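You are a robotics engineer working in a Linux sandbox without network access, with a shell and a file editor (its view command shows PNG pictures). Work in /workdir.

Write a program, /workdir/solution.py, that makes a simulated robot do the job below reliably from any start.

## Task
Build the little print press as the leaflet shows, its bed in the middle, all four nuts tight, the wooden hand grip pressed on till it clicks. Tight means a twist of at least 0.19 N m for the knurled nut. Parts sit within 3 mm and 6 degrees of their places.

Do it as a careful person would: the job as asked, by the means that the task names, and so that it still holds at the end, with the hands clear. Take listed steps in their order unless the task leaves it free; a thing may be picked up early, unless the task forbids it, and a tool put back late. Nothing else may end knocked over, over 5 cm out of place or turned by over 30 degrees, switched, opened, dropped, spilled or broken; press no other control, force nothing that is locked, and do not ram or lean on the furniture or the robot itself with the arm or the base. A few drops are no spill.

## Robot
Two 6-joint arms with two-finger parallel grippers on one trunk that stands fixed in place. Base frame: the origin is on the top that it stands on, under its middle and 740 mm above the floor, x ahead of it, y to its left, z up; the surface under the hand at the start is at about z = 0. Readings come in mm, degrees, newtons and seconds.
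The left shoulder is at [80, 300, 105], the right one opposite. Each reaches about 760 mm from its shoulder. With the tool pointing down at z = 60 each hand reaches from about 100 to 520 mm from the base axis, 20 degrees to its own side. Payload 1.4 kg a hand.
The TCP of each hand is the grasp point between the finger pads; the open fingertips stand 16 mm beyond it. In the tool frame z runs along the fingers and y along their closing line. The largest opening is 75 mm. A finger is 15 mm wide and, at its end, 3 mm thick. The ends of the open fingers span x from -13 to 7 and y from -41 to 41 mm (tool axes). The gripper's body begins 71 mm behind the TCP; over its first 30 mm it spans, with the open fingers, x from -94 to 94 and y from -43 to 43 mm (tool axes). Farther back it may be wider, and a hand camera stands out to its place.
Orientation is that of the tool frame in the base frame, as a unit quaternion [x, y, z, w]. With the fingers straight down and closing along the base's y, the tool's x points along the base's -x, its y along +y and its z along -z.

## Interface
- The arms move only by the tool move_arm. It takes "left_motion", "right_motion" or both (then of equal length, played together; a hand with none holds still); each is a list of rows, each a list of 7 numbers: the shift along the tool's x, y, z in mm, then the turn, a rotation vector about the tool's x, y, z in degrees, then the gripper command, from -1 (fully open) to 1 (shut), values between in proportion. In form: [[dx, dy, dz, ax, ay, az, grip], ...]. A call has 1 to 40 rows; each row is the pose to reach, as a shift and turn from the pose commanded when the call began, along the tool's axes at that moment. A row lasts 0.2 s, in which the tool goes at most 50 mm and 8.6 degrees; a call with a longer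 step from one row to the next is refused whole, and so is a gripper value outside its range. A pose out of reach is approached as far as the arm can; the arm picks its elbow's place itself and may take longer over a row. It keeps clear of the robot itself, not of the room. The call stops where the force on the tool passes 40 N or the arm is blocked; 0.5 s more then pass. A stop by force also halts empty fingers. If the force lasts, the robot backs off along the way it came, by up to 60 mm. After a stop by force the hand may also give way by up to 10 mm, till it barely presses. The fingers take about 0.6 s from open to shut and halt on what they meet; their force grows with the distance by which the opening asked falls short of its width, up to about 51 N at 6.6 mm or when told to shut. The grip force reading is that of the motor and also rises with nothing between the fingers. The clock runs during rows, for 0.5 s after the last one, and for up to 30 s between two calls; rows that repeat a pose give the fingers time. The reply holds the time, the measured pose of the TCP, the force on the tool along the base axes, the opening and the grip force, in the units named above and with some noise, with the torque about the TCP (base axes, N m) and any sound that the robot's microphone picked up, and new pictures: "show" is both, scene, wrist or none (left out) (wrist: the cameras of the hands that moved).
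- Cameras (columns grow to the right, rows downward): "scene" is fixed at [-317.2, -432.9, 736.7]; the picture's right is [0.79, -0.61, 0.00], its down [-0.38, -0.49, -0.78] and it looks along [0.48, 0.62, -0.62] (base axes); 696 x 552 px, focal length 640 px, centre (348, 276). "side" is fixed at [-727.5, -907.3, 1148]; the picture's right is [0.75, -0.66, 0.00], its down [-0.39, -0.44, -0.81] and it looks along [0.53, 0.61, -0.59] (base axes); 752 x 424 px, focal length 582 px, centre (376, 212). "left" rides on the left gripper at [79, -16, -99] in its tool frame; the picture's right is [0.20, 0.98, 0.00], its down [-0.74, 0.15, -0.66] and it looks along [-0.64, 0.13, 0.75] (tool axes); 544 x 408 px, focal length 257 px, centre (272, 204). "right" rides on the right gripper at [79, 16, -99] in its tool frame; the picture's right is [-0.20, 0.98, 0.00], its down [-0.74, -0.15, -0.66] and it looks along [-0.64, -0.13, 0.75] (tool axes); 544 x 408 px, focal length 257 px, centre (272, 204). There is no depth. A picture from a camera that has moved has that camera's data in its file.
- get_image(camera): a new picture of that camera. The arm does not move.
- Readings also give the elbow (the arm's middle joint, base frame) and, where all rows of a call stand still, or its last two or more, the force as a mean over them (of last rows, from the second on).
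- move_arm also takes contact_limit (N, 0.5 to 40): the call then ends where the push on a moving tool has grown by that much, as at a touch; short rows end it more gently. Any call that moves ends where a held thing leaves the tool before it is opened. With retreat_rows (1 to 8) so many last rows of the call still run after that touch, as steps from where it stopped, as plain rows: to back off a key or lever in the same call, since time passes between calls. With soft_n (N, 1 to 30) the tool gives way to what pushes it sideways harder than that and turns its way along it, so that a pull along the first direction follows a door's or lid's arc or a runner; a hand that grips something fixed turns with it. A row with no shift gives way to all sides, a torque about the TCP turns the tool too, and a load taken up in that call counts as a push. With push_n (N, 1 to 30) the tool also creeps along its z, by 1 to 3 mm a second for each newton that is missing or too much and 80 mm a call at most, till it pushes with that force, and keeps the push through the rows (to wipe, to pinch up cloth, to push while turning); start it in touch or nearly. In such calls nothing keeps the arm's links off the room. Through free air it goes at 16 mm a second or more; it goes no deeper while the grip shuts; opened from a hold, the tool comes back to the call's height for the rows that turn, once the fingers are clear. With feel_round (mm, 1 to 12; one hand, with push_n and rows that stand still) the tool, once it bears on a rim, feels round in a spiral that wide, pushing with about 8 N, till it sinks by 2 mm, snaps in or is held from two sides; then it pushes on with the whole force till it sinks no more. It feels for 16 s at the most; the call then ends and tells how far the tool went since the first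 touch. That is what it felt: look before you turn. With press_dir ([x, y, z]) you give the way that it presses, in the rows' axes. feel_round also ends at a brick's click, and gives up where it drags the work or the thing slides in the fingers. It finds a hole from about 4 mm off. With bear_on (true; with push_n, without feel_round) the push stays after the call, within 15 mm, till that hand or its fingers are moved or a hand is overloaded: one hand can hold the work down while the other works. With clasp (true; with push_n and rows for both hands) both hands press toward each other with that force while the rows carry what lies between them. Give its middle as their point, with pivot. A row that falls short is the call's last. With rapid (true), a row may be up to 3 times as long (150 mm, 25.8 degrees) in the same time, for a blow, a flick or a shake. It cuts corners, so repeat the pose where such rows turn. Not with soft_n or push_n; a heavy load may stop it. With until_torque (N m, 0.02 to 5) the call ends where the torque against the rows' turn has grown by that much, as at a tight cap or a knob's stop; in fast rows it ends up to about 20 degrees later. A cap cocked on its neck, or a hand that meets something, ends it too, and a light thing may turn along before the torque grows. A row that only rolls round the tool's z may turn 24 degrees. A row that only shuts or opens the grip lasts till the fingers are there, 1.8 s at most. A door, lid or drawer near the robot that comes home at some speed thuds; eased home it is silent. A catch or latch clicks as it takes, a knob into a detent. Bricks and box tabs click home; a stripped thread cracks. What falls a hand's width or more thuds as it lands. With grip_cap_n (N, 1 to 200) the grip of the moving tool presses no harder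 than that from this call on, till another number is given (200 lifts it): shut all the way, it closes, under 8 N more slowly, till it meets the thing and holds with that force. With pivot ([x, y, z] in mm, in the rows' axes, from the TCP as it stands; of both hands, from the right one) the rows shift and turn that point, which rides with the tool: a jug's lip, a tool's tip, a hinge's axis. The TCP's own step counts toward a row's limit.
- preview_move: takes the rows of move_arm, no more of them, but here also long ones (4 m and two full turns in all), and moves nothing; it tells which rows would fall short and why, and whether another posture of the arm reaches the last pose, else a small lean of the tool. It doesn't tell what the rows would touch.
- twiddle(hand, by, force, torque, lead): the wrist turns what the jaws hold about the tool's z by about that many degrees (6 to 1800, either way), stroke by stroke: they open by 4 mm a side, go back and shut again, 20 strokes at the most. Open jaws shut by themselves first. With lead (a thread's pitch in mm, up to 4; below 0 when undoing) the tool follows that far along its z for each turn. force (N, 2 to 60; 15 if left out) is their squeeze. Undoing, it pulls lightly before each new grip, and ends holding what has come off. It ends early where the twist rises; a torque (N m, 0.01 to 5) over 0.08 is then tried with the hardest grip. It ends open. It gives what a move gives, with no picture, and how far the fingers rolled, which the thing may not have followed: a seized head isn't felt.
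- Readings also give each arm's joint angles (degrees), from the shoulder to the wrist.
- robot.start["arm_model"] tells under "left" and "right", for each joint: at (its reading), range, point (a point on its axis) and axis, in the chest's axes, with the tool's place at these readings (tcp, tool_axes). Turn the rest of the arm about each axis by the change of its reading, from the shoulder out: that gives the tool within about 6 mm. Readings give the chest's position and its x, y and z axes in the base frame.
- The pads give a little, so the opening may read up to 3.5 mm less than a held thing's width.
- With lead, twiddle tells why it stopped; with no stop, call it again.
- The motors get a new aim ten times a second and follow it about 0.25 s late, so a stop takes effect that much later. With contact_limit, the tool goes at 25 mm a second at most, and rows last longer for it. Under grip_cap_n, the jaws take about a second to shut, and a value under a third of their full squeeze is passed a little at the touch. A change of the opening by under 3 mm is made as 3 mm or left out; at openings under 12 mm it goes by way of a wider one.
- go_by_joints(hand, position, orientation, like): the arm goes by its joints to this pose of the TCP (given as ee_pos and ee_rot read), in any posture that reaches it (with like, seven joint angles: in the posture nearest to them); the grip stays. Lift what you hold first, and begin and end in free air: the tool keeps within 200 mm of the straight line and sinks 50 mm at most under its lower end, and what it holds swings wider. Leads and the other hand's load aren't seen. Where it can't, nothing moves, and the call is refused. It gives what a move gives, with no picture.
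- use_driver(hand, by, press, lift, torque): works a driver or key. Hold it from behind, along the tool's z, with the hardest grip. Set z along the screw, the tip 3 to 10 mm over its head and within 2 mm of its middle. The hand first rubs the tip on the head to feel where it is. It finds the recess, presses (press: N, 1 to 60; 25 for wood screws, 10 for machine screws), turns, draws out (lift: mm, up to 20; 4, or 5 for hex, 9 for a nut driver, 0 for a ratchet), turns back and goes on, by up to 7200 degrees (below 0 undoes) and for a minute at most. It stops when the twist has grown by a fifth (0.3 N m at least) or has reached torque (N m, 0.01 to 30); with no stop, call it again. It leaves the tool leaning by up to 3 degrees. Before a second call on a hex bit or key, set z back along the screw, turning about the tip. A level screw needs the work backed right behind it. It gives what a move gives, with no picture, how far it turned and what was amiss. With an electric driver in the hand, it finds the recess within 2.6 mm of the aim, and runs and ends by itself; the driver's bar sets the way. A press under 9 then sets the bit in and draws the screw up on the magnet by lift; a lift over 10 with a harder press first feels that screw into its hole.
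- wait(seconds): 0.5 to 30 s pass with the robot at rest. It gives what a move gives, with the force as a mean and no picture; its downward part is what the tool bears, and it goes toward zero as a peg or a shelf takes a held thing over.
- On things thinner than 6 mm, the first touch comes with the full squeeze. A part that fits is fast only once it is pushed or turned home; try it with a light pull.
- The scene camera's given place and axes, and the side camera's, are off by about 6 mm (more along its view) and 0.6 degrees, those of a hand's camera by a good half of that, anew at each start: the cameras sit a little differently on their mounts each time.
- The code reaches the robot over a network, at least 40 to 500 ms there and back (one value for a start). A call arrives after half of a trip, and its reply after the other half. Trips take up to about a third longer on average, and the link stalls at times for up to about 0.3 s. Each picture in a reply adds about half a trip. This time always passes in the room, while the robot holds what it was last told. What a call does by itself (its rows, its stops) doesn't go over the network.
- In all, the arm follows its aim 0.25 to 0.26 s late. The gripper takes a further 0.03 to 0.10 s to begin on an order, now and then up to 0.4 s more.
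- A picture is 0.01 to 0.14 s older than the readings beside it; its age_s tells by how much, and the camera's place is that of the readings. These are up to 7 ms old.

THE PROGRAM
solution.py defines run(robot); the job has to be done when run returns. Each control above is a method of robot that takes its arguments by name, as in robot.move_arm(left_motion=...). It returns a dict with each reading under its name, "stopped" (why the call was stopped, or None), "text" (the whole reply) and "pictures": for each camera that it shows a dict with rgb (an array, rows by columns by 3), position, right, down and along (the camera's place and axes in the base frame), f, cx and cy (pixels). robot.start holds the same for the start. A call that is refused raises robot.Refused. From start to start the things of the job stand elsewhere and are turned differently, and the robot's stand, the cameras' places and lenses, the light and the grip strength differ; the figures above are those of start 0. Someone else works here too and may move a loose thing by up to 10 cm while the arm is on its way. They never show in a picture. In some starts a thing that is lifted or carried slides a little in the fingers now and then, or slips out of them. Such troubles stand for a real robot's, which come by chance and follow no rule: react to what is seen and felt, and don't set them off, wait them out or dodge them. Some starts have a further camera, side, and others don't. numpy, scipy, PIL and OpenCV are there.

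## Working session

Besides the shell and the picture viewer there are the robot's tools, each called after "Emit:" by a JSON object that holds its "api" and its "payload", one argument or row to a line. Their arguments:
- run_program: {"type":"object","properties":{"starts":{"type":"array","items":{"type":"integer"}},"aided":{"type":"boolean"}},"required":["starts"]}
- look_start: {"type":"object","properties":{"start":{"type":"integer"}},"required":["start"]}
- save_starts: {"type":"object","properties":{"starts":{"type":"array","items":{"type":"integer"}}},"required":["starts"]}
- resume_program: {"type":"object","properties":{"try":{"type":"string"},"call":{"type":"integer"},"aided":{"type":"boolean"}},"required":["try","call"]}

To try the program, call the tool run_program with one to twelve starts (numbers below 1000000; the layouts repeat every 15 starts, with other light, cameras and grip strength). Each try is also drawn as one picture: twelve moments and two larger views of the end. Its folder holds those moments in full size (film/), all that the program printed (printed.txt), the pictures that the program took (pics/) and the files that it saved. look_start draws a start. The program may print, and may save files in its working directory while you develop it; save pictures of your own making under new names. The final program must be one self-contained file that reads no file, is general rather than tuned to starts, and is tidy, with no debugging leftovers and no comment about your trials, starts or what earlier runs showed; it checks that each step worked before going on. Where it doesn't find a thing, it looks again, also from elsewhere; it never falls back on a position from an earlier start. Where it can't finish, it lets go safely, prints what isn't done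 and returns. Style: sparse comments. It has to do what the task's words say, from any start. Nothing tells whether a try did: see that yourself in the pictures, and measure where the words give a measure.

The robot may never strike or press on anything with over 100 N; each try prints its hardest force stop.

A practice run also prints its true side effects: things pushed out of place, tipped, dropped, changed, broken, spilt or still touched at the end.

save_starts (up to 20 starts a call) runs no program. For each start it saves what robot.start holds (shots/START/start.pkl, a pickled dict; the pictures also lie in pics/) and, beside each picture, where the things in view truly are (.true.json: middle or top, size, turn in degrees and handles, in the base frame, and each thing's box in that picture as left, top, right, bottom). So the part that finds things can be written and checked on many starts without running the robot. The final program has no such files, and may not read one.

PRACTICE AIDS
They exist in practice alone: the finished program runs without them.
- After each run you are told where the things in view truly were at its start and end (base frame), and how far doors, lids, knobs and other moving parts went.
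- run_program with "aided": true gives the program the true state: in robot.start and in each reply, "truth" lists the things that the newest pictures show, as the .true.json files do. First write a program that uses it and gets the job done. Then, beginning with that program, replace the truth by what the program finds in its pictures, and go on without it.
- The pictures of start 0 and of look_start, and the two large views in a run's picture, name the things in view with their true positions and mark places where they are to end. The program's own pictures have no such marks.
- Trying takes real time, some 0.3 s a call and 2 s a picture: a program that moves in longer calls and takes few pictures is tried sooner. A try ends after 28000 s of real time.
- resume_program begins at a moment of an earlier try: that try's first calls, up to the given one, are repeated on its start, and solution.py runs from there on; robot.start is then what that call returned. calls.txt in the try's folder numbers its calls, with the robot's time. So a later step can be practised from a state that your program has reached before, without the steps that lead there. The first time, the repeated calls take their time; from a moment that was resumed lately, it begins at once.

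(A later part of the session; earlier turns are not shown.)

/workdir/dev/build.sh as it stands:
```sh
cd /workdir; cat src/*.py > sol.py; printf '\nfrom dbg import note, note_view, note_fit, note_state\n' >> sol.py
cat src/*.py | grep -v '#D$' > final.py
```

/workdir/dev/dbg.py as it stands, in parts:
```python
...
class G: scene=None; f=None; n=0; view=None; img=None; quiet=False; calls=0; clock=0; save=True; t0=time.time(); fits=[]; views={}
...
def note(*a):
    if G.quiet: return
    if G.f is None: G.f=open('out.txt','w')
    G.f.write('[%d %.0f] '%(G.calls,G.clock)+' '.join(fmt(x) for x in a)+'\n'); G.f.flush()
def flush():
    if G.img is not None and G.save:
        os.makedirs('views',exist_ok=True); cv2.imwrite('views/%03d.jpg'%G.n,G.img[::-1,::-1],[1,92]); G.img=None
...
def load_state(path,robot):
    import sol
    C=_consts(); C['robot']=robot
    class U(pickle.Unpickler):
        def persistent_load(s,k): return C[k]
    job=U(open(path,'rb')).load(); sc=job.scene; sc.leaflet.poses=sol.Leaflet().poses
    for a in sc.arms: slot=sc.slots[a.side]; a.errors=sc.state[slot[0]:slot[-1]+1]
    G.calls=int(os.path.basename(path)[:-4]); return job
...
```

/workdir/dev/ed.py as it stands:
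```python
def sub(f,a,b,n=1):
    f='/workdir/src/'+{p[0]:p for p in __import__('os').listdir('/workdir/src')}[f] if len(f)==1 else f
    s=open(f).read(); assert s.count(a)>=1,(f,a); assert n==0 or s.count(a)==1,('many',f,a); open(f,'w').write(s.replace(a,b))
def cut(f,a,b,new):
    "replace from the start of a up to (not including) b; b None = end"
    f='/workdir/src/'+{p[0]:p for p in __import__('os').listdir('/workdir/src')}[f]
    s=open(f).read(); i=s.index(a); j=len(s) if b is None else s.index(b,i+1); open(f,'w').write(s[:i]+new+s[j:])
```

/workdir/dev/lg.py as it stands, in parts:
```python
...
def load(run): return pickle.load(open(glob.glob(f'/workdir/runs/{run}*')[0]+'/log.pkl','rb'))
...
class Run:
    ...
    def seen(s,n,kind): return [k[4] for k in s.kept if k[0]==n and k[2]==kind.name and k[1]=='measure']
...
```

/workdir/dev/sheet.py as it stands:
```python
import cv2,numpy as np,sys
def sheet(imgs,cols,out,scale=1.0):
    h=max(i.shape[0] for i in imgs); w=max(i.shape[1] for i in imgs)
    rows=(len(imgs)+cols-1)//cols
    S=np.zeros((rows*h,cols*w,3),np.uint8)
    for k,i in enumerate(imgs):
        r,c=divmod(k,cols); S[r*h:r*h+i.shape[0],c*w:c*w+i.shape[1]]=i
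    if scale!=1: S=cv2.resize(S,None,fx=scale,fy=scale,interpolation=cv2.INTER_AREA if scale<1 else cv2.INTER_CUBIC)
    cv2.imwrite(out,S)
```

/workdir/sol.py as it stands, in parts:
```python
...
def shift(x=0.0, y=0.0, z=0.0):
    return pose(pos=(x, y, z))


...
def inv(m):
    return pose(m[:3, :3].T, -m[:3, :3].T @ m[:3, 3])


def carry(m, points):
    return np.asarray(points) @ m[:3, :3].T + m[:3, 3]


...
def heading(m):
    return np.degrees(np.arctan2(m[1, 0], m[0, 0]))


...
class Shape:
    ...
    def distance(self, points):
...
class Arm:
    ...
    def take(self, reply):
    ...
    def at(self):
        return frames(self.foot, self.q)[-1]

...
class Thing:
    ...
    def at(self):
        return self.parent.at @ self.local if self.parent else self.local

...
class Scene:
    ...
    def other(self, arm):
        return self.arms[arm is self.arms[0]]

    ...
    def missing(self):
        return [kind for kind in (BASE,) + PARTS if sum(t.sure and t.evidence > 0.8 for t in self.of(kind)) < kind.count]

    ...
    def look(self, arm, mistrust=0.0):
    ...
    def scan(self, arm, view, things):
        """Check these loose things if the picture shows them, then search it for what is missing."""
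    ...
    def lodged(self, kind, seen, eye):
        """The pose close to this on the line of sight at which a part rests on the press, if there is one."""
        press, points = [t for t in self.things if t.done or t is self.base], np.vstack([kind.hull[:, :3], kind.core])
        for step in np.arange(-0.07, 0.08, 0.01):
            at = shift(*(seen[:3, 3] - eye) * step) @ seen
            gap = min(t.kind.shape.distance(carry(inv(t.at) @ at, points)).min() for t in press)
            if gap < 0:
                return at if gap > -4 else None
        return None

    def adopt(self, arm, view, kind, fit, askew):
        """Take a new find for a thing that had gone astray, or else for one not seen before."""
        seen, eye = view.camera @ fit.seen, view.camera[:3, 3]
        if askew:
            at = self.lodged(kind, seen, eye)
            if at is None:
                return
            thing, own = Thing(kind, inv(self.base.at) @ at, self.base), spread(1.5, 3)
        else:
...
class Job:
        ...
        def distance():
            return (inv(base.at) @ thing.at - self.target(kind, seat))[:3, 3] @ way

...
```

```bash
cd /workdir && cat > dev/onpress.py <<'E'
# replay the views after a state through scan(): python dev/onpress.py RUN STATE NVIEWS [-v]
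import sys; sys.path[:0]=['/workdir','/workdir/dev']
import os; os.environ['OMP_NUM_THREADS']='1'
from lg import *
import time,dbg,sol
cv2.setNumThreads(1)
class Fake:
    def __init__(s,L): s.L=L; s.start=L[0][2]; s.i=0
    def wait(s,**k): return s.L[s.i-1][2]
    def get_image(s,**k): return s.L[s.i][2]
run,st,nv=sys.argv[1],int(sys.argv[2]),int(sys.argv[3]); verbose='-v' in sys.argv
L=load(run); R=Fake(L); os.chdir('/workdir/v')
job=dbg.load_state(f'/workdir/runs/{run}/states/{st}.pkl',R); sc=job.scene
dbg.G.quiet=not verbose; dbg.G.save=verbose; dbg.G.spy=R; dbg.G.f=sys.stdout
n0=sum(1 for n,k,r in L[:st+1] if n=='get_image' and k['camera'] in('left','right')); dbg.G.n=n0
print('missing',[k.name for k in sc.missing()],'fallen',[k.name for k in sc.fallen])
n=0; old=set(sc.things)
for i in range(st+1,len(L)):
    name,k,r=L[i]
    if name!='get_image' or k['camera'] not in('left','right'): continue
    R.i=i; n+=1; arm=sc.arms[k['camera']=='right']; sc.other(arm).take(L[i-1][2])
    if n>nv: break
    t0=time.time(); v=sc.look(arm); sc.scan(arm,v,list(sc.things))
    print('view',n0+n,'%.1fs'%(time.time()-t0),[(t.kind.name,t.kind.count,t.at[:3,3].round().tolist(),round(heading(t.at)),t.at[2,:3].round(2).tolist(),t.sure,round(t.evidence,1),bool(t.parent)) for t in sc.things if t not in old],flush=True)
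dbg.flush()
E
(python dev/onpress.py 035_start91 447 10; python dev/onpress.py 035_start92 759 10; python dev/onpress.py 035_start100 757 10) 2>&1 | cut -c1-220; grep -h -i "steel roller" runs/035_start9[12]/*.txt | tail -4 | cut -c1-300; ls runs/035_start91
```

```text
missing ['steel roller'] fallen ['white guide roller', 'short bearing block', 'steel roller']
view 72 2.8s []
view 73 0.4s []
view 74 2.6s [('steel roller', 1, [193.0, -67.0, 48.0], 97, [0.36, -0.02, 0.93], True, np.float64(0.8), True)]
view 75 0.1s [('steel roller', 1, [193.0, -67.0, 48.0], 97, [0.36, -0.02, 0.93], True, np.float64(0.8), True)]
view 76 0.0s [('steel roller', 1, [193.0, -67.0, 48.0], 97, [0.36, -0.02, 0.93], True, np.float64(0.8), True)]
view 77 0.5s [('steel roller', 1, [193.0, -68.0, 48.0], 97, [0.36, -0.02, 0.93], True, np.float64(0.8), True)]
view 78 0.2s [('steel roller', 1, [193.0, -68.0, 48.0], 97, [0.36, -0.02, 0.93], True, np.float64(0.8), True)]
view 79 0.4s [('steel roller', 1, [193.0, -68.0, 48.0], 97, [0.36, -0.02, 0.93], True, np.float64(0.8), True)]
view 80 0.9s [('steel roller', 1, [193.0, -61.0, 42.0], 96, [0.32, -0.02, 0.95], True, np.float64(1.7), True)]
view 81 0.1s [('steel roller', 1, [193.0, -61.0, 42.0], 96, [0.32, -0.02, 0.95], True, np.float64(1.7), True)]
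missing ['steel roller'] fallen ['white guide roller', 'steel roller', 'short bearing block']
view 117 2.2s []
view 118 1.5s []
view 119 0.1s []
view 120 3.0s []
view 121 0.1s []
view 122 0.2s []
view 123 1.3s []
view 124 0.1s []
view 125 2.6s []
view 126 1.1s []
missing ['brass roller'] fallen ['tall bearing block', 'brass roller']
view 120 2.4s [('brass roller', 1, [374.0, -186.0, 63.0], 97, [0.01, 0.0, 1.0], True, np.float64(0.9), True)]
view 121 0.4s [('brass roller', 1, [373.0, -185.0, 63.0], 96, [0.02, 0.0, 1.0], True, np.float64(1.8), True)]
view 122 0.7s [('brass roller', 1, [377.0, -187.0, 65.0], 99, [0.02, 0.0, 1.0], True, np.float64(2.7), True)]
view 123 0.1s [('brass roller', 1, [377.0, -187.0, 65.0], 99, [0.02, 0.0, 1.0], True, np.float64(2.7), True)]
view 124 0.2s [('brass roller', 1, [377.0, -187.0, 65.0], 99, [0.02, 0.0, 1.0], True, np.float64(2.7), True)]
view 125 0.1s [('brass roller', 1, [377.0, -187.0, 65.0], 99, [0.02, 0.0, 1.0], True, np.float64(2.7), True)]
view 126 0.0s [('brass roller', 1, [377.0, -187.0, 65.0], 99, [0.02, 0.0, 1.0], True, np.float64(2.7), True)]
view 127 0.4s [('brass roller', 1, [373.0, -185.0, 64.0], 97, [-0.01, 0.0, 1.0], True, np.float64(3.5), True)]
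view 128 0.3s [('brass roller', 1, [374.0, -185.0, 64.0], 97, [-0.01, 0.01, 1.0], True, np.float64(3.5), True)]
view 129 0.3s [('brass roller', 1, [374.0, -185.0, 64.0], 97, [-0.01, 0.01, 1.0], True, np.float64(3.5), True)]
Trouble: no steel roller found.
Trouble: no steel roller found.
Trouble: no steel roller found.
Not done: steel roller, bed, lino block, tall bearing block, brass roller, yoke, nut, hand grip, bed in the middle
calls.txt
film
film.png
fits.pkl
log.pkl
out.txt
pics
printed.txt
solution.py
states
views
```

```bash
cd /workdir && python dev/onpress.py 035_start92 759 10 -v 2>&1 | grep -E "view|steel" | cut -c1-150 | head -70; python - <<'E'
import cv2,numpy as np
ims=[cv2.imread(f'/workdir/v/views/{n:03d}.jpg') for n in (117,118,120,125)]
ims=[cv2.resize(i,None,fx=.7,fy=.7) for i in ims]
cv2.imwrite('/workdir/v/a.png',np.vstack([np.hstack(ims[:2]),np.hstack(ims[2:])]))
E
```

```text
missing ['steel roller'] fallen ['white guide roller', 'steel roller', 'short bearing block']
[759 0] view 117 right tcp [237.37 -60.35 158.46] gap 75.00 q [ 79.  -8.  25.  58. -32. -83.]
[759 0]    anew steel roller q 0.53 c 0.06 s 0.70 [ 217.8 -182.6   23.3] yaw 89.3 far 255
[759 0]    anew steel roller q 0.36 c 0.10 s 0.90 [ 242.4 -154.     9.7] yaw -0.9 far 263
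view 117 2.7s []
[759 0] view 118 left tcp [188.83   0.29 163.84] gap 75.00 q [-43.  17.   1.  78. -40. -40.]
[759 0]    anew steel roller q 0.13 c 0.16 s 1.00 [109.4 -11.8  13.1] yaw 91.3 far 277
[759 0]    anew steel roller q 0.14 c 0.23 s 1.00 [ 146.1 -102.4   14.9] yaw 89.2 far 299
[759 0]    anew steel roller q 0.22 c 0.20 s 0.95 [ 183.8 -147.3   14.7] yaw 88.7 far 322
view 118 1.5s []
[759 0] view 119 right tcp [ 256.8  -424.69  166.94] gap 75.00 q [-30. -21.  22.  71. -17.  78.]
view 119 0.2s []
[759 0] view 120 left tcp [ 260.62 -145.97  160.18] gap 75.00 q [ -58.   17.   -2.   43.   -8. -105.]
[759 0]    anew steel roller q 0.27 c 0.03 s 0.79 [ 157.5 -136.8   13.2] yaw -1.5 far 258
[759 0]    anew steel roller q 0.46 c 0.44 s 0.82 [ 338.2 -269.    23.8] yaw -0.5 far 302
[759 0]    anew steel roller q 0.25 c 0.31 s 0.76 [ 343.2 -227.    19.5] yaw 10.1 far 294
[759 0]    anew steel roller q 0.29 c 0.30 s 1.00 [ 365.6 -239.3   18.1] yaw 110.5 far 310
view 120 3.6s []
[759 0] view 121 right tcp [ 350.29 -327.77  156.49] gap 75.00 q [-5. 11. -5. 79.  0.  3.]
view 121 0.2s []
[759 0] view 122 left tcp [407.94 327.8  151.07] gap 75.00 q [ 24.  16.  -1.  69. -33. -33.]
view 122 0.3s []
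[759 0] view 123 right tcp [357.98  19.8  167.48] gap 75.00 q [ 47.  22. -20.  59.  -3.  21.]
[759 0]    anew* steel roller q 0.76 c 0.95 s 0.42 [343.7 -11.8  41.1] yaw 98.9 far 206
[759 0]    anew* steel roller q 1.00 c 0.95 s 0.39 [345.  -11.7  38.4] yaw 101.1 far 208
[759 0]    anew* steel roller q 0.68 c 0.58 s 0.43 [333.5 -20.6  63.3] yaw 136.6 far 181
view 123 1.9s []
[759 0] view 124 right tcp [ 106.11 -479.96  154.7 ] gap 75.00 q [-85. -35.  34.  68.  -2.  60.]
view 124 0.1s []
[759 0] view 125 left tcp [262.69  77.01 151.2 ] gap 75.00 q [-39.  -5.  16.  62.  -3. -52.]
[759 0]    anew* steel roller q 0.96 c 0.65 s 0.85 [346.9 -13.   36.5] yaw 97.5 far 274
[759 0]    anew steel roller q 0.59 c 0.38 s 0.85 [359.6 -29.5  27.4] yaw 110.7 far 294
[759 0]    anew* steel roller q 0.65 c 0.40 s 0.91 [356.4 -25.9  30.2] yaw 114.7 far 289
view 125 2.9s []
[759 0] view 126 right tcp [ 267.94 -275.93  168.98] gap 75.00 q [ 16. -16.  18.  80.   4. -75.]
[759 0]    anew steel roller q 0.90 c -0.00 s 0.15 [364.9 124.2  14.5] yaw 76.6 far 559
[759 0]    anew* steel roller q 0.89 c 0.10 s 0.45 [365.5  68.3  45.4] yaw 73.2 far 497
[759 0]    anew steel roller q 0.00 c 0.00 s 0.00 [363.7 119.2  12.9] yaw 110.0 far 555
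[759 0]    anew* steel roller q 0.53 c 0.32 s 0.75 [345.8  54.6  47.1] yaw 109.0 far 480
view 126 1.4s []
```

View /workdir/v/a.png

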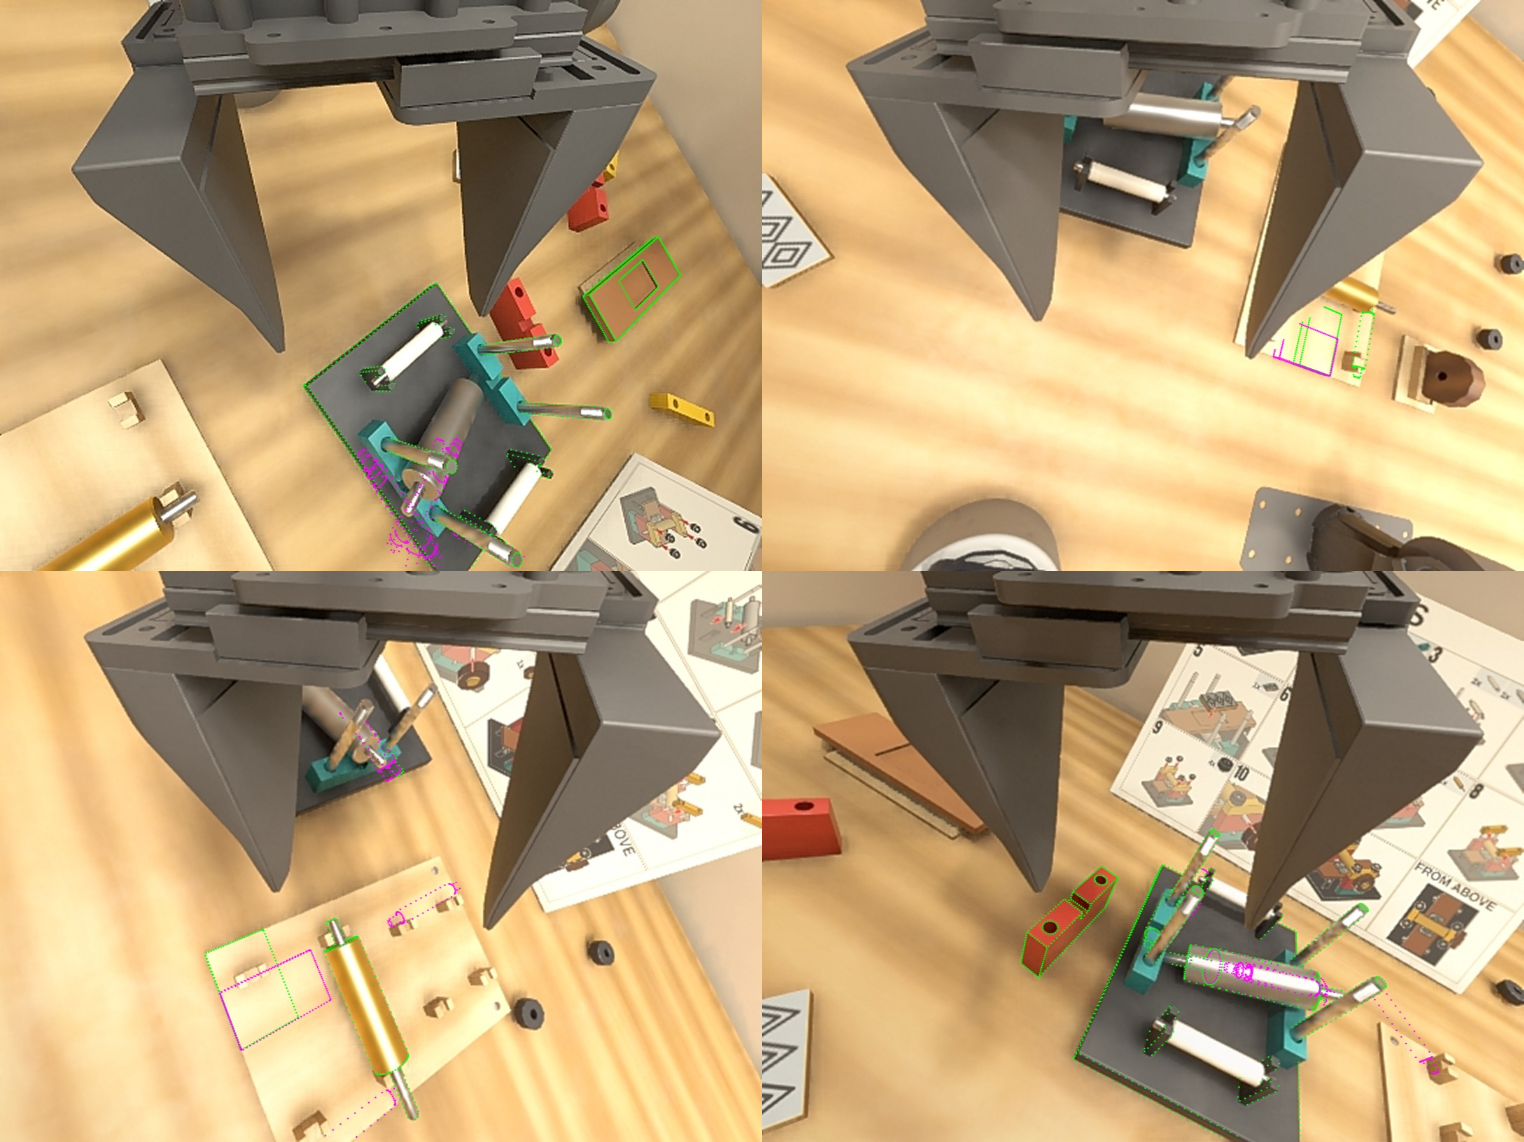

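```bash
cd /workdir && python dev/onpress.py 035_start92 759 9 -v 2>&1 | awk '/view 125 left/,0' | cut -c1-150 | head -40; cat src/a_geom.py | sed -n 90,222p
```

```text
[759 0] view 125 left tcp [262.69  77.01 151.2 ] gap 75.00 q [-39.  -5.  16.  62.  -3. -52.]
[759 0]    measure press base q 0.88 c 0.75 s 0.77 [347.9   2.5   0.3] yaw 95.4 far 298
[759 0]    learn press base d [-1.94  0.5   0.34] [-0.26  0.17 -0.12] strain 0.7
[759 0]    measure tall bearing block q 0.95 c 0.93 s 1.00 [323.3 113.9  -0.4] yaw 174.3 far 281
[759 0]    learn tall bearing block d [ 0.14  0.65 -0.42] [ 0.34 -0.01 -1.41] strain 0.7
[759 0]    anew* white guide roller q 0.47 c 0.52 s 1.00 [345.2 -27.3  50.4] yaw 110.5 far 268
[759 0]    anew* white guide roller q 0.48 c 0.45 s 0.80 [375.8 -47.2  20.1] yaw 109.1 far 316
[759 0]    anew* steel roller q 0.96 c 0.65 s 0.85 [346.9 -13.   36.5] yaw 97.5 far 274
[759 0]    anew steel roller q 0.59 c 0.38 s 0.85 [359.6 -29.5  27.4] yaw 110.7 far 294
[759 0]    anew* white guide roller q 0.57 c 0.46 s 0.89 [359.7 -38.1  35.7] yaw 113.0 far 291
[759 0]    anew white guide roller q 0.53 c 0.39 s 0.74 [379.7 -51.2  16.9] yaw 112.6 far 322
[759 0]    anew* white guide roller q 0.58 c 0.46 s 0.87 [371.3 -44.   25.1] yaw 108.0 far 308
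[759 0]    anew* steel roller q 0.65 c 0.40 s 0.91 [356.4 -25.9  30.2] yaw 114.7 far 289
[759 0]    anew white guide roller q 0.43 c 0.48 s 0.86 [ 364.9 -167.    13.6] yaw 3.6 far 374
[759 0]    anew lino block q 0.51 c 0.31 s 1.00 [ 371.8 -157.9    2.7] yaw -2.1 far 379
[759 0]    anew white guide roller q 0.43 c 0.64 s 0.45 [ 367.7 -222.9   10.2] yaw 2.4 far 415
[759 0]    anew white guide roller q 0.54 c 0.49 s 0.51 [ 345.2 -146.5   10. ] yaw -0.2 far 354
[759 0]    anew white guide roller q 0.55 c 0.33 s 0.69 [ 417.3 -165.7    4. ] yaw 42.8 far 408
[759 0]    anew white guide roller q 0.00 c 0.00 s 0.00 [ 430.3 -133.9    5.6] yaw 140.0 far 398
[759 0]    anew white guide roller q 0.00 c 0.00 s 0.00 [381.5  44.7  19.6] yaw 170.0 far 299
[759 0]    anew* white guide roller q 0.00 c 0.00 s 0.00 [381.7  44.4  19.6] yaw 170.0 far 299
[759 0]    anew* white guide roller q 0.63 c -0.00 s 0.67 [340.7  60.   53.4] yaw 179.9 far 246
[759 0]    anew* white guide roller q 0.00 c 0.00 s 0.00 [369.3  45.9  30. ] yaw 171.4 far 283
[759 0]    anew* white guide roller q 0.00 c 0.00 s 0.00 [382.5  47.3  43.6] yaw 0.0 far 283
view 125 2.8s []
DOWN = turn(1, 180)


def pointing(yaw, pitch=0.0, lean=0.0):
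    """The tool's attitude: camera behind, looking along yaw, fingers pitched forward and leant aside."""
    return turn(2, yaw) @ turn(0, lean) @ turn(1, -pitch) @ DOWN


class Shape:
    """Boxes and rods along the axes, with the edges that a camera can find on them."""

    def __init__(self, colour=None, rough=0.0):
        self.colour, self.rough = colour, rough
        self.centres, self.halves, self.axes = np.zeros((0, 3)), np.zeros((0, 3)), np.zeros((0, 3))
        self.painted = np.zeros(0, bool)
        self.lines, self.limbs = [], []

    def solid(self, centre, half, axis=None, painted=True):
        self.centres, self.halves = np.vstack([self.centres, centre]), np.vstack([self.halves, half])
        self.axes = np.vstack([self.axes, np.zeros(3) if axis is None else EYE[axis]])
        self.painted = np.r_[self.painted, painted]
        return self

    def line(self, p, q, step=3.0):
        p, d = np.array(p, float), np.subtract(q, p)
        n = max(1, int(np.linalg.norm(d) / step))
        self.lines.append((p + np.outer(np.arange(n) + 0.5, d / n), np.tile(d / np.linalg.norm(d), (n, 1)), np.zeros((n, 3))))
        return self

    def loop(self, corners, step=3.0):
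        for p, q in zip(corners, np.roll(corners, -1, 0)):
            self.line(p, q, step)
        return self

    def ring(self, centre, axis, radius, n=14):
        a = (np.arange(n)[:, None] + 0.5) * 2 * np.pi / n
        u, v = EYE[(axis + 1) % 3], EYE[(axis + 2) % 3]
        self.lines.append((centre + radius * (np.cos(a) * u + np.sin(a) * v), np.cos(a) * v - np.sin(a) * u, np.zeros((n, 3))))
        return self

    def prism(self, outline, half_width, step=3.0):
        """Edges of an outline in x and z, drawn out along y."""
        for y in (-half_width, half_width):
            self.loop([(x, y, z) for x, z in outline], step)
        for x, z in outline:
            self.line((x, -half_width, z), (x, half_width, z), step * 0.7)
        return self

    def slab(self, half_x, half_y, bottom, top, step=3.0):
        self.solid((0, 0, (bottom + top) / 2), (half_x, half_y, (top - bottom) / 2))
        return self.prism([(-half_x, bottom), (half_x, bottom), (half_x, top), (-half_x, top)], half_y, step)

    def rod(self, centre, axis, radius, low, high, step=3.0, painted=True):
        middle = np.array(centre, float) + EYE[axis] * (low + high) / 2
        self.solid(middle, np.where(EYE[axis] > 0, (high - low) / 2, radius), axis, painted)
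        n = max(1, int((high - low) / step))
        self.limbs.append((middle, axis, radius, ((np.arange(n) + 0.5) / n - 0.5) * (high - low)))
        return self

    def edges(self, eye):
        """Points on the edges, their directions, the way out for those on a rod's side, and each edge's number."""
        lines = list(self.lines)
        for middle, axis, radius, along in self.limbs:
            out = (eye - middle) * (1 - EYE[axis])
            k = min(1.0, radius / np.linalg.norm(out))
            out /= np.linalg.norm(out)
            for side in (1, -1):
                rim = np.tile(k * out + side * np.sqrt(1 - k * k) * np.cross(EYE[axis], out), (len(along), 1))
                lines.append((middle + radius * rim + np.outer(along, EYE[axis]), np.tile(EYE[axis], (len(along), 1)), rim))
        numbers = np.repeat(np.arange(len(lines)), [len(line[0]) for line in lines])
        return *map(np.vstack, zip(*lines)), numbers

    def entry(self, eye, points, grow=0.0):
        """For each solid and ray from eye to a point (reached at 1): where the ray goes in."""
        d = points - eye
        d = np.where(np.abs(d) < 1e-9, 1e-9, d)[None]
        o, half = (eye - self.centres)[:, None], self.halves[:, None] + grow
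        a, b = (-half - o) / d, (half - o) / d
        near, far = np.minimum(a, b).max(2), np.maximum(a, b).min(2)
        rods = self.axes.any(1)
        if rods.any():
            across = 1 - self.axes[rods][:, None]
            dd, od = (d * d * across).sum(2), (o[rods] * d * across).sum(2)
            root = od * od - dd * ((o[rods] ** 2 * across).sum(2) - (half[rods] * across).max(2) ** 2)
            width = np.sqrt(np.maximum(root, 0))
            near[rods] = np.where(root > 0, np.maximum(near[rods], (-od - width) / dd), np.inf)
            far[rods] = np.minimum(far[rods], (width - od) / dd)
        return np.where((near < far) & (far > 0), near, np.inf)

    def distance(self, points):
        d = np.abs(points[None] - self.centres[:, None])
        q = d - self.halves[:, None]
        rods = self.axes.any(1)
        if rods.any():
            axes, half = self.axes[rods][:, None], self.halves[rods][:, None]
            radial = np.sqrt((d[rods] ** 2 * (1 - axes)).sum(2)) - (half * (1 - axes)).max(2)
            q[rods] = np.stack([radial, (q[rods] * axes).sum(2), np.full_like(radial, -1e3)], 2)
        return (np.sqrt((np.maximum(q, 0) ** 2).sum(2)) + np.minimum(q.max(2), 0)).min(0)

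    def moved(self, m):
        """A copy, turned by right angles and shifted."""
        shape, rot = Shape(self.colour, self.rough), m[:3, :3].round()
        shape.centres, shape.painted = carry(m, self.centres), self.painted
        shape.halves, shape.axes = self.halves @ np.abs(rot.T), self.axes @ np.abs(rot.T)
        shape.lines = [(carry(m, points), tangents @ rot.T, outs) for points, tangents, outs in self.lines]
        shape.limbs = [(carry(m, middle), np.abs(rot[:, axis]).argmax(), *rest) for middle, axis, *rest in self.limbs]
        return shape

    def cages(self):
        """For each solid, points that span it."""
        box = np.array(list(itertools.product((1, -1), repeat=3)))
        drum = np.array([(z, np.cos(a), np.sin(a)) for z in (1, -1) for a in np.radians(np.arange(0, 360, 30))])
        return [centre + half * (np.roll(drum, axis.argmax(), 1) if axis.any() else box)
                for centre, half, axis in zip(self.centres, self.halves, self.axes)]

    def bounds(self):
        return (self.centres - self.halves).min(0), (self.centres + self.halves).max(0)

    def corners(self):
        return np.array(list(itertools.product(*np.transpose(self.bounds()))))

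    def core(self):
        """Points spread through the painted solids."""
        points = RNG.uniform(*self.bounds(), (6000, 3))
        paint = Shape()
        for i in np.flatnonzero(self.painted):
            paint.solid(self.centres[i], self.halves[i], self.axes[i].argmax() if self.axes[i].any() else None)
        return points[paint.distance(points) < 0][:400]

    def hull(self):
        """Points on the outside, for clearance checks."""
        points = np.vstack([self.edges(eye)[0] for eye in ((500, 900, 0), (-500, 0, 900))])[::2]
        return np.c_[points, np.zeros(len(points))]
```

```bash
cd /workdir && python - <<'E'
import sys; sys.path[:0]=['/workdir/dev']
from ed import *
cut('f',"        for step in np.arange(-0.07, 0.08, 0.01):","    def adopt","""        for step in sorted(np.arange(-0.07, 0.08, 0.01), key=abs):
            at = shift(*(seen[:3, 3] - eye) * step) @ seen
            note("gap", step, min(t.kind.shape.distance(carry(inv(t.at) @ at, points)).min() for t in press))  #D
            if -3.5 < min(t.kind.shape.distance(carry(inv(t.at) @ at, points)).min() for t in press) < 1:
                return at
        return None

""")
E
sh dev/build.sh; python dev/onpress.py 035_start92 759 9 -v 2>&1 | awk '/view 125 left/,0' | grep -v anew| cut -c1-190 | head -40; python dev/onpress.py 035_start91 447 10 | cut -c1-200; grep -A3 -i "steel" runs/035_start92/printed.txt | tail -3
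```

```text
[759 0] view 125 left tcp [262.69  77.01 151.2 ] gap 75.00 q [-39.  -5.  16.  62.  -3. -52.]
[759 0]    measure press base q 0.88 c 0.75 s 0.77 [347.9   2.5   0.3] yaw 95.4 far 298
[759 0]    learn press base d [-1.94  0.5   0.34] [-0.26  0.17 -0.12] strain 0.7
[759 0]    measure tall bearing block q 0.95 c 0.93 s 1.00 [323.3 113.9  -0.4] yaw 174.3 far 281
[759 0]    learn tall bearing block d [ 0.14  0.65 -0.42] [ 0.34 -0.01 -1.41] strain 0.7
[759 0] gap 0.00 -4.20
[759 0] gap -0.01 -2.24
[759 0]    learn steel roller d [-0.26 -1.52 -2.27] [ 0. -0.  0.] strain 0.7
[759 0] found steel roller [345.57 -12.4   38.08] 97.52  [-0.36 -0.04  0.93]
view 125 2.3s [('steel roller', 1, [346.0, -12.0, 38.0], 98, [-0.36, -0.04, 0.93], True, np.float64(1.0), True)]
missing ['steel roller'] fallen ['white guide roller', 'short bearing block', 'steel roller']
view 72 4.4s []
view 73 0.5s []
view 74 3.0s [('steel roller', 1, [193.0, -63.0, 38.0], 97, [0.36, -0.02, 0.93], True, np.float64(0.8), True)]
view 75 0.1s [('steel roller', 1, [193.0, -63.0, 38.0], 97, [0.36, -0.02, 0.93], True, np.float64(0.8), True)]
view 76 0.0s [('steel roller', 1, [193.0, -63.0, 38.0], 97, [0.36, -0.02, 0.93], True, np.float64(0.8), True)]
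view 77 0.5s [('steel roller', 1, [194.0, -64.0, 38.0], 97, [0.37, -0.02, 0.93], True, np.float64(0.8), True)]
view 78 0.2s [('steel roller', 1, [194.0, -64.0, 38.0], 97, [0.37, -0.02, 0.93], True, np.float64(0.8), True)]
view 79 0.4s [('steel roller', 1, [194.0, -64.0, 38.0], 97, [0.37, -0.02, 0.93], True, np.float64(0.8), True)]
view 80 0.8s [('steel roller', 1, [194.0, -64.0, 40.0], 96, [0.31, -0.02, 0.95], True, np.float64(1.7), True)]
view 81 0.1s [('steel roller', 1, [194.0, -64.0, 40.0], 96, [0.31, -0.02, 0.95], True, np.float64(1.7), True)]
Trouble: no steel roller found.
Trouble: no steel roller found.
Not done: steel roller, bed, lino block, tall bearing block, brass roller, yoke, nut, hand grip, bed in the middle
```

```bash
cd /workdir && sed -i '/note("gap", step/d' src/f_scene.py && sh dev/build.sh; (python dev/onpress.py 035_start97 964 14 | cut -c1-200; python dev/onpress.py 035_start99 645 3 | cut -c1-200;python dev/onpress.py 035_start99 1250 14 | cut -c1-200) & (python dev/onpress.py 035_start96 938 20 | cut -c1-200); wait
```

```text
missing ['nut'] fallen ['tall bearing block', 'brass roller', 'yoke']
view 150 0.1s []
view 151 0.1s []
view 152 0.1s []
view 153 0.1s []
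view 154 0.1s []
view 155 0.1s []
view 156 0.1s []
view 157 0.1s []
view 158 0.1s []
view 159 0.1s []
view 160 0.1s []
view 161 0.4s []
view 162 0.1s []
view 163 0.1s []
view 164 0.1s []
view 165 0.1s []
view 166 0.4s []
view 167 0.1s []
view 168 0.1s []
view 169 0.1s []
missing ['yoke'] fallen ['white guide roller', 'tall bearing block', 'brass roller', 'yoke']
view 153 0.6s []
view 154 0.7s []
view 155 0.2s []
view 156 3.2s [('yoke', 0, [200.0, -12.0, 90.0], 92, [0.08, -0.15, 0.98], True, np.float64(0.7), True)]
view 157 0.5s [('yoke', 0, [198.0, -13.0, 92.0], 92, [0.1, -0.16, 0.98], True, np.float64(1.5), True)]
view 158 0.4s [('yoke', 0, [192.0, -15.0, 90.0], 92, [0.11, -0.23, 0.97], True, np.float64(2.1), True)]
view 159 0.4s [('yoke', 0, [196.0, -15.0, 87.0], 92, [0.07, -0.31, 0.95], True, np.float64(2.8), True)]
view 160 0.3s [('yoke', 0, [196.0, -15.0, 87.0], 92, [0.07, -0.31, 0.95], True, np.float64(2.8), True)]
view 161 0.3s [('yoke', 0, [196.0, -15.0, 87.0], 92, [0.07, -0.31, 0.95], True, np.float64(2.8), True)]
view 162 5.2s [('yoke', 0, [193.0, -15.0, 87.0], 91, [0.28, -0.3, 0.91], True, np.float64(3.3), True), ('yoke', 0, [185.0, -42.0, 67.0], 9, [0.38, -0.05, 0.92], True, np.float64(0.8), True)]
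view 163 0.0s [('yoke', 0, [193.0, -15.0, 87.0], 91, [0.28, -0.3, 0.91], True, np.float64(3.3), True), ('yoke', 0, [185.0, -42.0, 67.0], 9, [0.38, -0.05, 0.92], True, np.float64(0.8), True)]
view 164 0.0s [('yoke', 0, [193.0, -15.0, 87.0], 91, [0.28, -0.3, 0.91], True, np.float64(3.3), True), ('yoke', 0, [185.0, -42.0, 67.0], 9, [0.38, -0.05, 0.92], True, np.float64(0.8), True)]
view 165 2.0s [('yoke', 0, [193.0, -15.0, 88.0], 91, [0.28, -0.3, 0.91], False, np.float64(3.3), True), ('yoke', 0, [183.0, -40.0, 70.0], 7, [0.39, -0.04, 0.92], True, np.float64(1.6), True)]
view 166 0.2s [('yoke', 0, [193.0, -15.0, 87.0], 91, [0.28, -0.3, 0.91], False, np.float64(3.3), True), ('yoke', 0, [183.0, -41.0, 68.0], 8, [0.42, -0.04, 0.91], True, np.float64(2.4), True)]
missing ['nut'] fallen ['brass roller', 'short bearing block', 'nut']
view 107 0.2s []
view 108 0.2s []
view 109 0.2s []
missing ['nut'] fallen ['brass roller', 'short bearing block', 'nut']
view 187 5.5s [('nut', 4, [282.0, -17.0, 95.0], 0, [-0.02, -0.02, 1.0], True, np.float64(1.0), True)]
view 188 0.1s [('nut', 4, [282.0, -17.0, 95.0], 0, [-0.02, -0.02, 1.0], True, np.float64(1.0), True)]
view 189 0.1s [('nut', 4, [282.0, -17.0, 95.0], 0, [-0.02, -0.02, 1.0], True, np.float64(1.0), True)]
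view 190 0.1s [('nut', 4, [282.0, -17.0, 95.0], 0, [-0.02, -0.02, 1.0], True, np.float64(1.0), True)]
view 191 0.2s [('nut', 4, [287.0, -20.0, 94.0], 0, [0.12, 0.01, 0.99], True, np.float64(1.9), True)]
view 192 0.3s [('nut', 4, [287.0, -20.0, 94.0], 0, [0.12, 0.01, 0.99], True, np.float64(1.9), True)]
view 193 0.1s [('nut', 4, [287.0, -20.0, 94.0], 0, [0.12, 0.01, 0.99], True, np.float64(1.9), True)]
view 194 0.1s [('nut', 4, [287.0, -20.0, 94.0], 0, [0.12, 0.01, 0.99], True, np.float64(1.9), True)]
view 195 0.2s [('nut', 4, [284.0, -20.0, 94.0], 0, [0.01, 0.01, 1.0], True, np.float64(2.8), True)]
view 196 0.2s [('nut', 4, [284.0, -20.0, 94.0], 0, [0.01, 0.01, 1.0], True, np.float64(2.8), True)]
view 197 0.0s [('nut', 4, [284.0, -20.0, 94.0], 0, [0.01, 0.01, 1.0], True, np.float64(2.8), True)]
view 198 0.1s [('nut', 4, [284.0, -20.0, 94.0], 0, [0.01, 0.01, 1.0], True, np.float64(2.8), True)]
view 199 0.2s [('nut', 4, [283.0, -20.0, 96.0], 0, [-0.02, -0.01, 1.0], True, np.float64(3.8), True)]
view 200 0.3s [('nut', 4, [282.0, -20.0, 95.0], 0, [-0.0, -0.0, 1.0], True, np.float64(4.6), True)]
```

```bash
cd /workdir && echo 0 > dev/drops.txt && echo /workdir/runs/035_start91/states/447.pkl > dev/resume.txt; sed -n 445,449p runs/035_start91/calls.txt | cut -c1-150
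```

```text
445 720.5 s move_arm
446 721.7 s move_arm
447 721.8 s get_image
448 722.6 s preview_move
449 727.1 s move_arm
```

Emit:
{"api": "resume_program", "payload": {
  "try": "035_start91",
  "call": 447
}}

```text
start 91: the program ran to its end; ended at 2085 s after 915 calls; force stops 0; side effects: none; picture: runs/036_start91/film.png
truly, at the start (base frame, mm): press base middle [199.0, -79.0, 55.0], turned -83.0 degrees; short bearing block middle [357.0, -84.0, 11.0], turned 68.0 degrees; short bearing block middle [280.0, 62.0, 11.0], turned -63.0 degrees; tall bearing block middle [-32.0, 271.0, 19.0], turned -145.0 degrees; tall bearing block middle [390.0, 223.0, 19.0], turned -30.0 degrees; yoke middle [161.0, 64.0, 10.0], turned -41.0 degrees; yoke middle [241.0, 437.0, 10.0], turned -58.0 degrees; plain steel roller middle [175.0, -265.0, 22.0], turned 90.0 degrees; brass drive roller middle [235.0, -275.0, 22.0], turned 90.0 degrees; white guide roller middle [274.0, -252.0, 11.0], turned -171.0 degrees; white guide roller middle [315.0, -249.0, 11.0], turned 167.0 degrees; press bed middle [315.0, 268.0, 17.0], turned -3.0 degrees; lino block middle [342.0, 134.0, 4.0], turned 63.0 degrees; knurled nut middle [367.0, -532.0, 8.0], turned -56.0 degrees; knurled nut middle [36.0, -423.0, 8.0], turned -10.0 degrees; knurled nut middle [433.0, -429.0, 8.0], turned -107.0 degrees
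truly, at the end (base frame, mm): press base middle [199.0, -79.0, 55.0], turned -83.0 degrees; short bearing block middle [192.0, -27.0, 25.0], turned 96.0 degrees; short bearing block middle [205.0, -132.0, 25.0], turned -83.0 degrees; tall bearing block middle [205.0, -132.0, 55.0], turned 96.0 degrees; tall bearing block middle [193.0, -27.0, 55.0], turned -84.0 degrees; yoke middle [204.0, -132.0, 85.0], turned -84.0 degrees; yoke middle [193.0, -28.0, 85.0], turned -84.0 degrees; plain steel roller middle [199.0, -79.0, 31.0], turned -173.0 degrees; brass drive roller middle [199.0, -88.0, 70.0], turned -16.0 degrees; white guide roller middle [134.0, -87.0, 38.0], turned 7.0 degrees; white guide roller middle [263.0, -72.0, 38.0], turned -174.0 degrees; press bed middle [200.0, -79.0, 48.0], turned -84.0 degrees; lino block middle [200.0, -80.0, 53.0], turned 96.0 degrees; knurled nut middle [220.0, -24.0, 102.0], turned 15.0 degrees; knurled nut middle [177.0, -134.0, 102.0], turned -105.0 degrees; knurled nut middle [232.0, -128.0, 102.0], turned -113.0 degrees
```

```bash
cd /workdir; grep -E "\] T |SOUND|BED|TROUBLE|DROP|LEFT" runs/036_start91/out.txt | cut -c1-150; echo /workdir/runs/035_start99/states/645.pkl > dev/resume.txt
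```

```text
[883 1363] T 0.00 167.33 [0.   0.01 0.06 0.08 0.04 0.06 0.07 0.03 0.06 0.04 0.05 0.01 0.08 0.05 0.08 0.08]
[904 1390] T 0.00 118.50 [0.   0.05 0.06 0.04 0.03 0.   0.02 0.06 0.08 0.18 0.24 0.34 0.33 0.33 0.36 0.44]
[1001 1542] T 0.00 168.00 [0.   0.05 0.05 0.04 0.07 0.02 0.04 0.05 0.03 0.07 0.04 0.09 0.07 0.   0.06 0.07]
[1022 1569] T 0.00 131.50 [0.   0.05 0.03 0.05 0.05 0.02 0.05 0.05 0.05 0.08 0.12 0.21 0.34 0.3  0.46 0.42]
[1110 1710] T 0.01 162.33 [ 0.   -0.04  0.04  0.02  0.07 -0.02  0.01  0.    0.03  0.01  0.02  0.02  0.04  0.05  0.03]
[1134 1740] T 0.00 131.33 [0.   0.01 0.03 0.04 0.06 0.   0.04 0.03 0.03 0.09 0.16 0.24 0.36 0.38 0.36 0.4  0.37]
[1222 1895] T 0.00 14.50 [0.   0.41 0.42 0.41 0.46]
[1240 1920] T 0.00 9.50 [0.   0.52 0.44]
[1261 1947] T 0.00 16.00 [0.   0.3  0.39 0.43 0.54]
[1283 1974] T 0.00 20.33 [0.   0.39 0.26 0.33 0.42 0.48]
[1304 2001] T 0.02 18.00 [0.   0.24 0.35 0.46 0.45]
[1353 2073] SOUND ['heard: snap']
[1360 2081] BED -1.48 [0.9 0.2 0.1]
[1360 2081] LEFT []
```

Emit:
{"api": "resume_program", "payload": {
  "try": "035_start99",
  "call": 645
}}

```text
start 99: the program ran to its end; ended at 2080 s after 887 calls; force stops 0; side effects: none; picture: runs/037_start99/film.png
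truly, at the start (base frame, mm): press base middle [305.0, 26.0, 55.0], turned 54.0 degrees; short bearing block middle [60.0, 125.0, 11.0], turned -13.0 degrees; short bearing block middle [467.0, 450.0, 11.0], turned -105.0 degrees; tall bearing block middle [276.0, 359.0, 19.0], turned -57.0 degrees; tall bearing block middle [186.0, 377.0, 19.0], turned 23.0 degrees; yoke middle [99.0, -60.0, 10.0], turned 151.0 degrees; yoke middle [258.0, 288.0, 10.0], turned 94.0 degrees; plain steel roller middle [225.0, -215.0, 22.0], turned 90.0 degrees; brass drive roller middle [285.0, -225.0, 22.0], turned 90.0 degrees; white guide roller middle [352.0, -225.0, 11.0], turned 29.0 degrees; white guide roller middle [390.0, -215.0, 21.0], turned 90.0 degrees; press bed middle [370.0, 310.0, 17.0], turned 0.0 degrees; lino block middle [127.0, 144.0, 4.0], turned 21.0 degrees; knurled nut middle [456.0, -234.0, 8.0], turned -122.0 degrees; knurled nut middle [460.0, -98.0, 8.0], turned -153.0 degrees; knurled nut middle [160.0, -432.0, 8.0], turned -122.0 degrees
truly, at the end (base frame, mm): press base middle [305.0, 26.0, 55.0], turned 54.0 degrees; short bearing block middle [274.0, -17.0, 25.0], turned 54.0 degrees; short bearing block middle [336.0, 68.0, 25.0], turned -126.0 degrees; tall bearing block middle [336.0, 68.0, 55.0], turned -126.0 degrees; tall bearing block middle [275.0, -17.0, 55.0], turned -126.0 degrees; yoke middle [275.0, -17.0, 85.0], turned 54.0 degrees; yoke middle [335.0, 68.0, 85.0], turned 54.0 degrees; plain steel roller middle [305.0, 25.0, 31.0], turned 124.0 degrees; brass drive roller middle [300.0, 18.0, 70.0], turned -36.0 degrees; white guide roller middle [358.0, -11.0, 38.0], turned -36.0 degrees; white guide roller middle [252.0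, 64.0, 38.0], turned 145.0 degrees; press bed middle [305.0, 26.0, 48.0], turned -125.0 degrees; lino block middle [305.0, 26.0, 53.0], turned 55.0 degrees; knurled nut middle [298.0, -33.0, 102.0], turned -126.0 degrees; knurled nut middle [313.0, 84.0, 102.0], turned -10.0 degrees; knurled nut middle [252.0, 0.0, 102.0], turned -98.0 degrees
Trouble: the nut does not go onto its guides.
Trouble: no way to take the nut to its place.
Trouble: the nut does not go onto its guides.
```

```bash
cd /workdir; grep -E "\] T |SOUND|BED|TROUBLE|DROP|LEFT|PLAN|found" runs/037_start99/out.txt | cut -c1-170
```

```text
[645 0] PLAN nut right cost 0.05 from [ 156.56 -435.92    0.01] to [250.62   1.2   94.49] grip [-1.39  0.   23.89] 8.00 True 0 0
[649 904] found nut [ 152.5  -442.52    0.01] -0.01  
[649 904] PLAN nut right cost 0.07 from [ 152.5  -442.52    0.01] to [250.62   1.16  94.45] grip [-1.39  0.   23.89] 8.00 True 0 0
[738 1036] T 0.00 167.67 [0.   0.04 0.02 0.03 0.01 0.03 0.02 0.07 0.08 0.03 0.05 0.04 0.06 0.06 0.04 0.04]
[759 1062] T 0.00 113.33 [ 0.    0.04  0.05 -0.02  0.04  0.03  0.07  0.06  0.1   0.2   0.26  0.29  0.36  0.39  0.47]
[764 1066] PLAN nut right cost 0.11 from [ 464.49 -101.78   -0.  ] to [295.78 -31.42  93.59] grip [-2.59  0.   24.4 ] 15.00 True 0 0
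[768 1071] found nut [ 456.59 -101.     -0.01] 0.00  
[768 1071] PLAN nut right cost 0.11 from [ 522.75 -304.9     0.  ] to [295.79 -31.44  93.66] grip [-2.59  0.   24.4 ] 15.00 True 0 0
[772 1076] found nut [ 519.79 -312.58   -0.01] 0.00  
[772 1076] PLAN nut right cost 0.11 from [ 456.59 -101.     -0.01] to [295.79 -31.44  93.73] grip [-2.59  0.   24.4 ] 15.00 True 0 0
[878 1171] TROUBLE the nut does not go onto its guides
[887 1186] PLAN nut left cost 0.11 from [189.12 -30.9    0.  ] to [311.51  85.19  94.91] grip [-2.59  0.   24.4 ] 15.00 True 0 0
[893 1198] found nut [229.02   5.69  34.04] -127.27 tumbled [-0.07 -0.08  0.99]
[931 1241] TROUBLE no way to take the nut to its place
[937 1278] PLAN nut right cost 0.11 from [ 519.83 -310.58   -0.  ] to [295.42 -31.5   93.5 ] grip [-2.59  0.   24.4 ] 15.00 True 0 0
[1041 1378] TROUBLE the nut does not go onto its guides
[1050 1394] PLAN nut left cost 0.11 from [190.21 -30.3    0.  ] to [357.22  52.68  92.99] grip [-2.59  0.   24.4 ] 15.00 True 0 0
[1056 1408] found nut [283.08 -19.37  93.68] 0.00  [ 0.   -0.01  1.  ]
[1081 1441] PLAN nut left cost 0.40 from [283.08 -19.29  93.71] to [295.88 -31.21  93.53] grip [-3.75  0.   24.64] 22.00 True 0 0
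[1186 1584] T 0.00 161.00 [0.   0.04 0.02 0.06 0.06 0.03 0.02 0.05 0.03 0.01 0.02 0.04 0.02 0.04 0.03]
[1209 1611] T 0.00 126.00 [ 0.    0.02  0.06  0.04 -0.02  0.04  0.05  0.04 -0.01  0.14  0.17  0.29  0.34  0.38  0.39  0.45]
[1264 1723] T 0.00 9.50 [0.   0.37 0.47]
[1320 1840] T 0.00 9.50 [0.   0.43 0.48]
[1337 1856] T 0.00 15.33 [0.   0.32 0.37 0.42 0.52]
[1356 1880] T 0.00 9.50 [0.   0.45 0.47]
[1372 1895] T 0.01 9.50 [0.   0.42 0.51]
[1392 1920] T 0.00 9.50 [0.   0.5  0.56]
[1397 1924] PLAN hand grip right cost 0.04 from [ 239.01 -370.82   30.85] to [190. -90.  26.] grip [1.39 0.   8.89] 8.00 False 0 0
[1418 1955] PLAN hand grip right cost 3.43 from [190.32 -91.19  26.  ] to [261.44 -31.02  68.06] grip [7.66 0.   8.03] 50.00 True 0 0
[1500 2047] SOUND ['heard: snap']
[1507 2055] BED -2.61 [ 0.3 -0.4  0.4]
[1518 2066] BED -1.18 [ 1.3 -0.9  1.8]
[1521 2068] BED -0.70 [ 0.3 -1.7  0.7]
[1524 2070] BED 0.59 [ 0.2 -0.7  0.2]
[1530 2076] BED 0.46 [-0.6  1.2 -1.1]
[1530 2076] LEFT []
```

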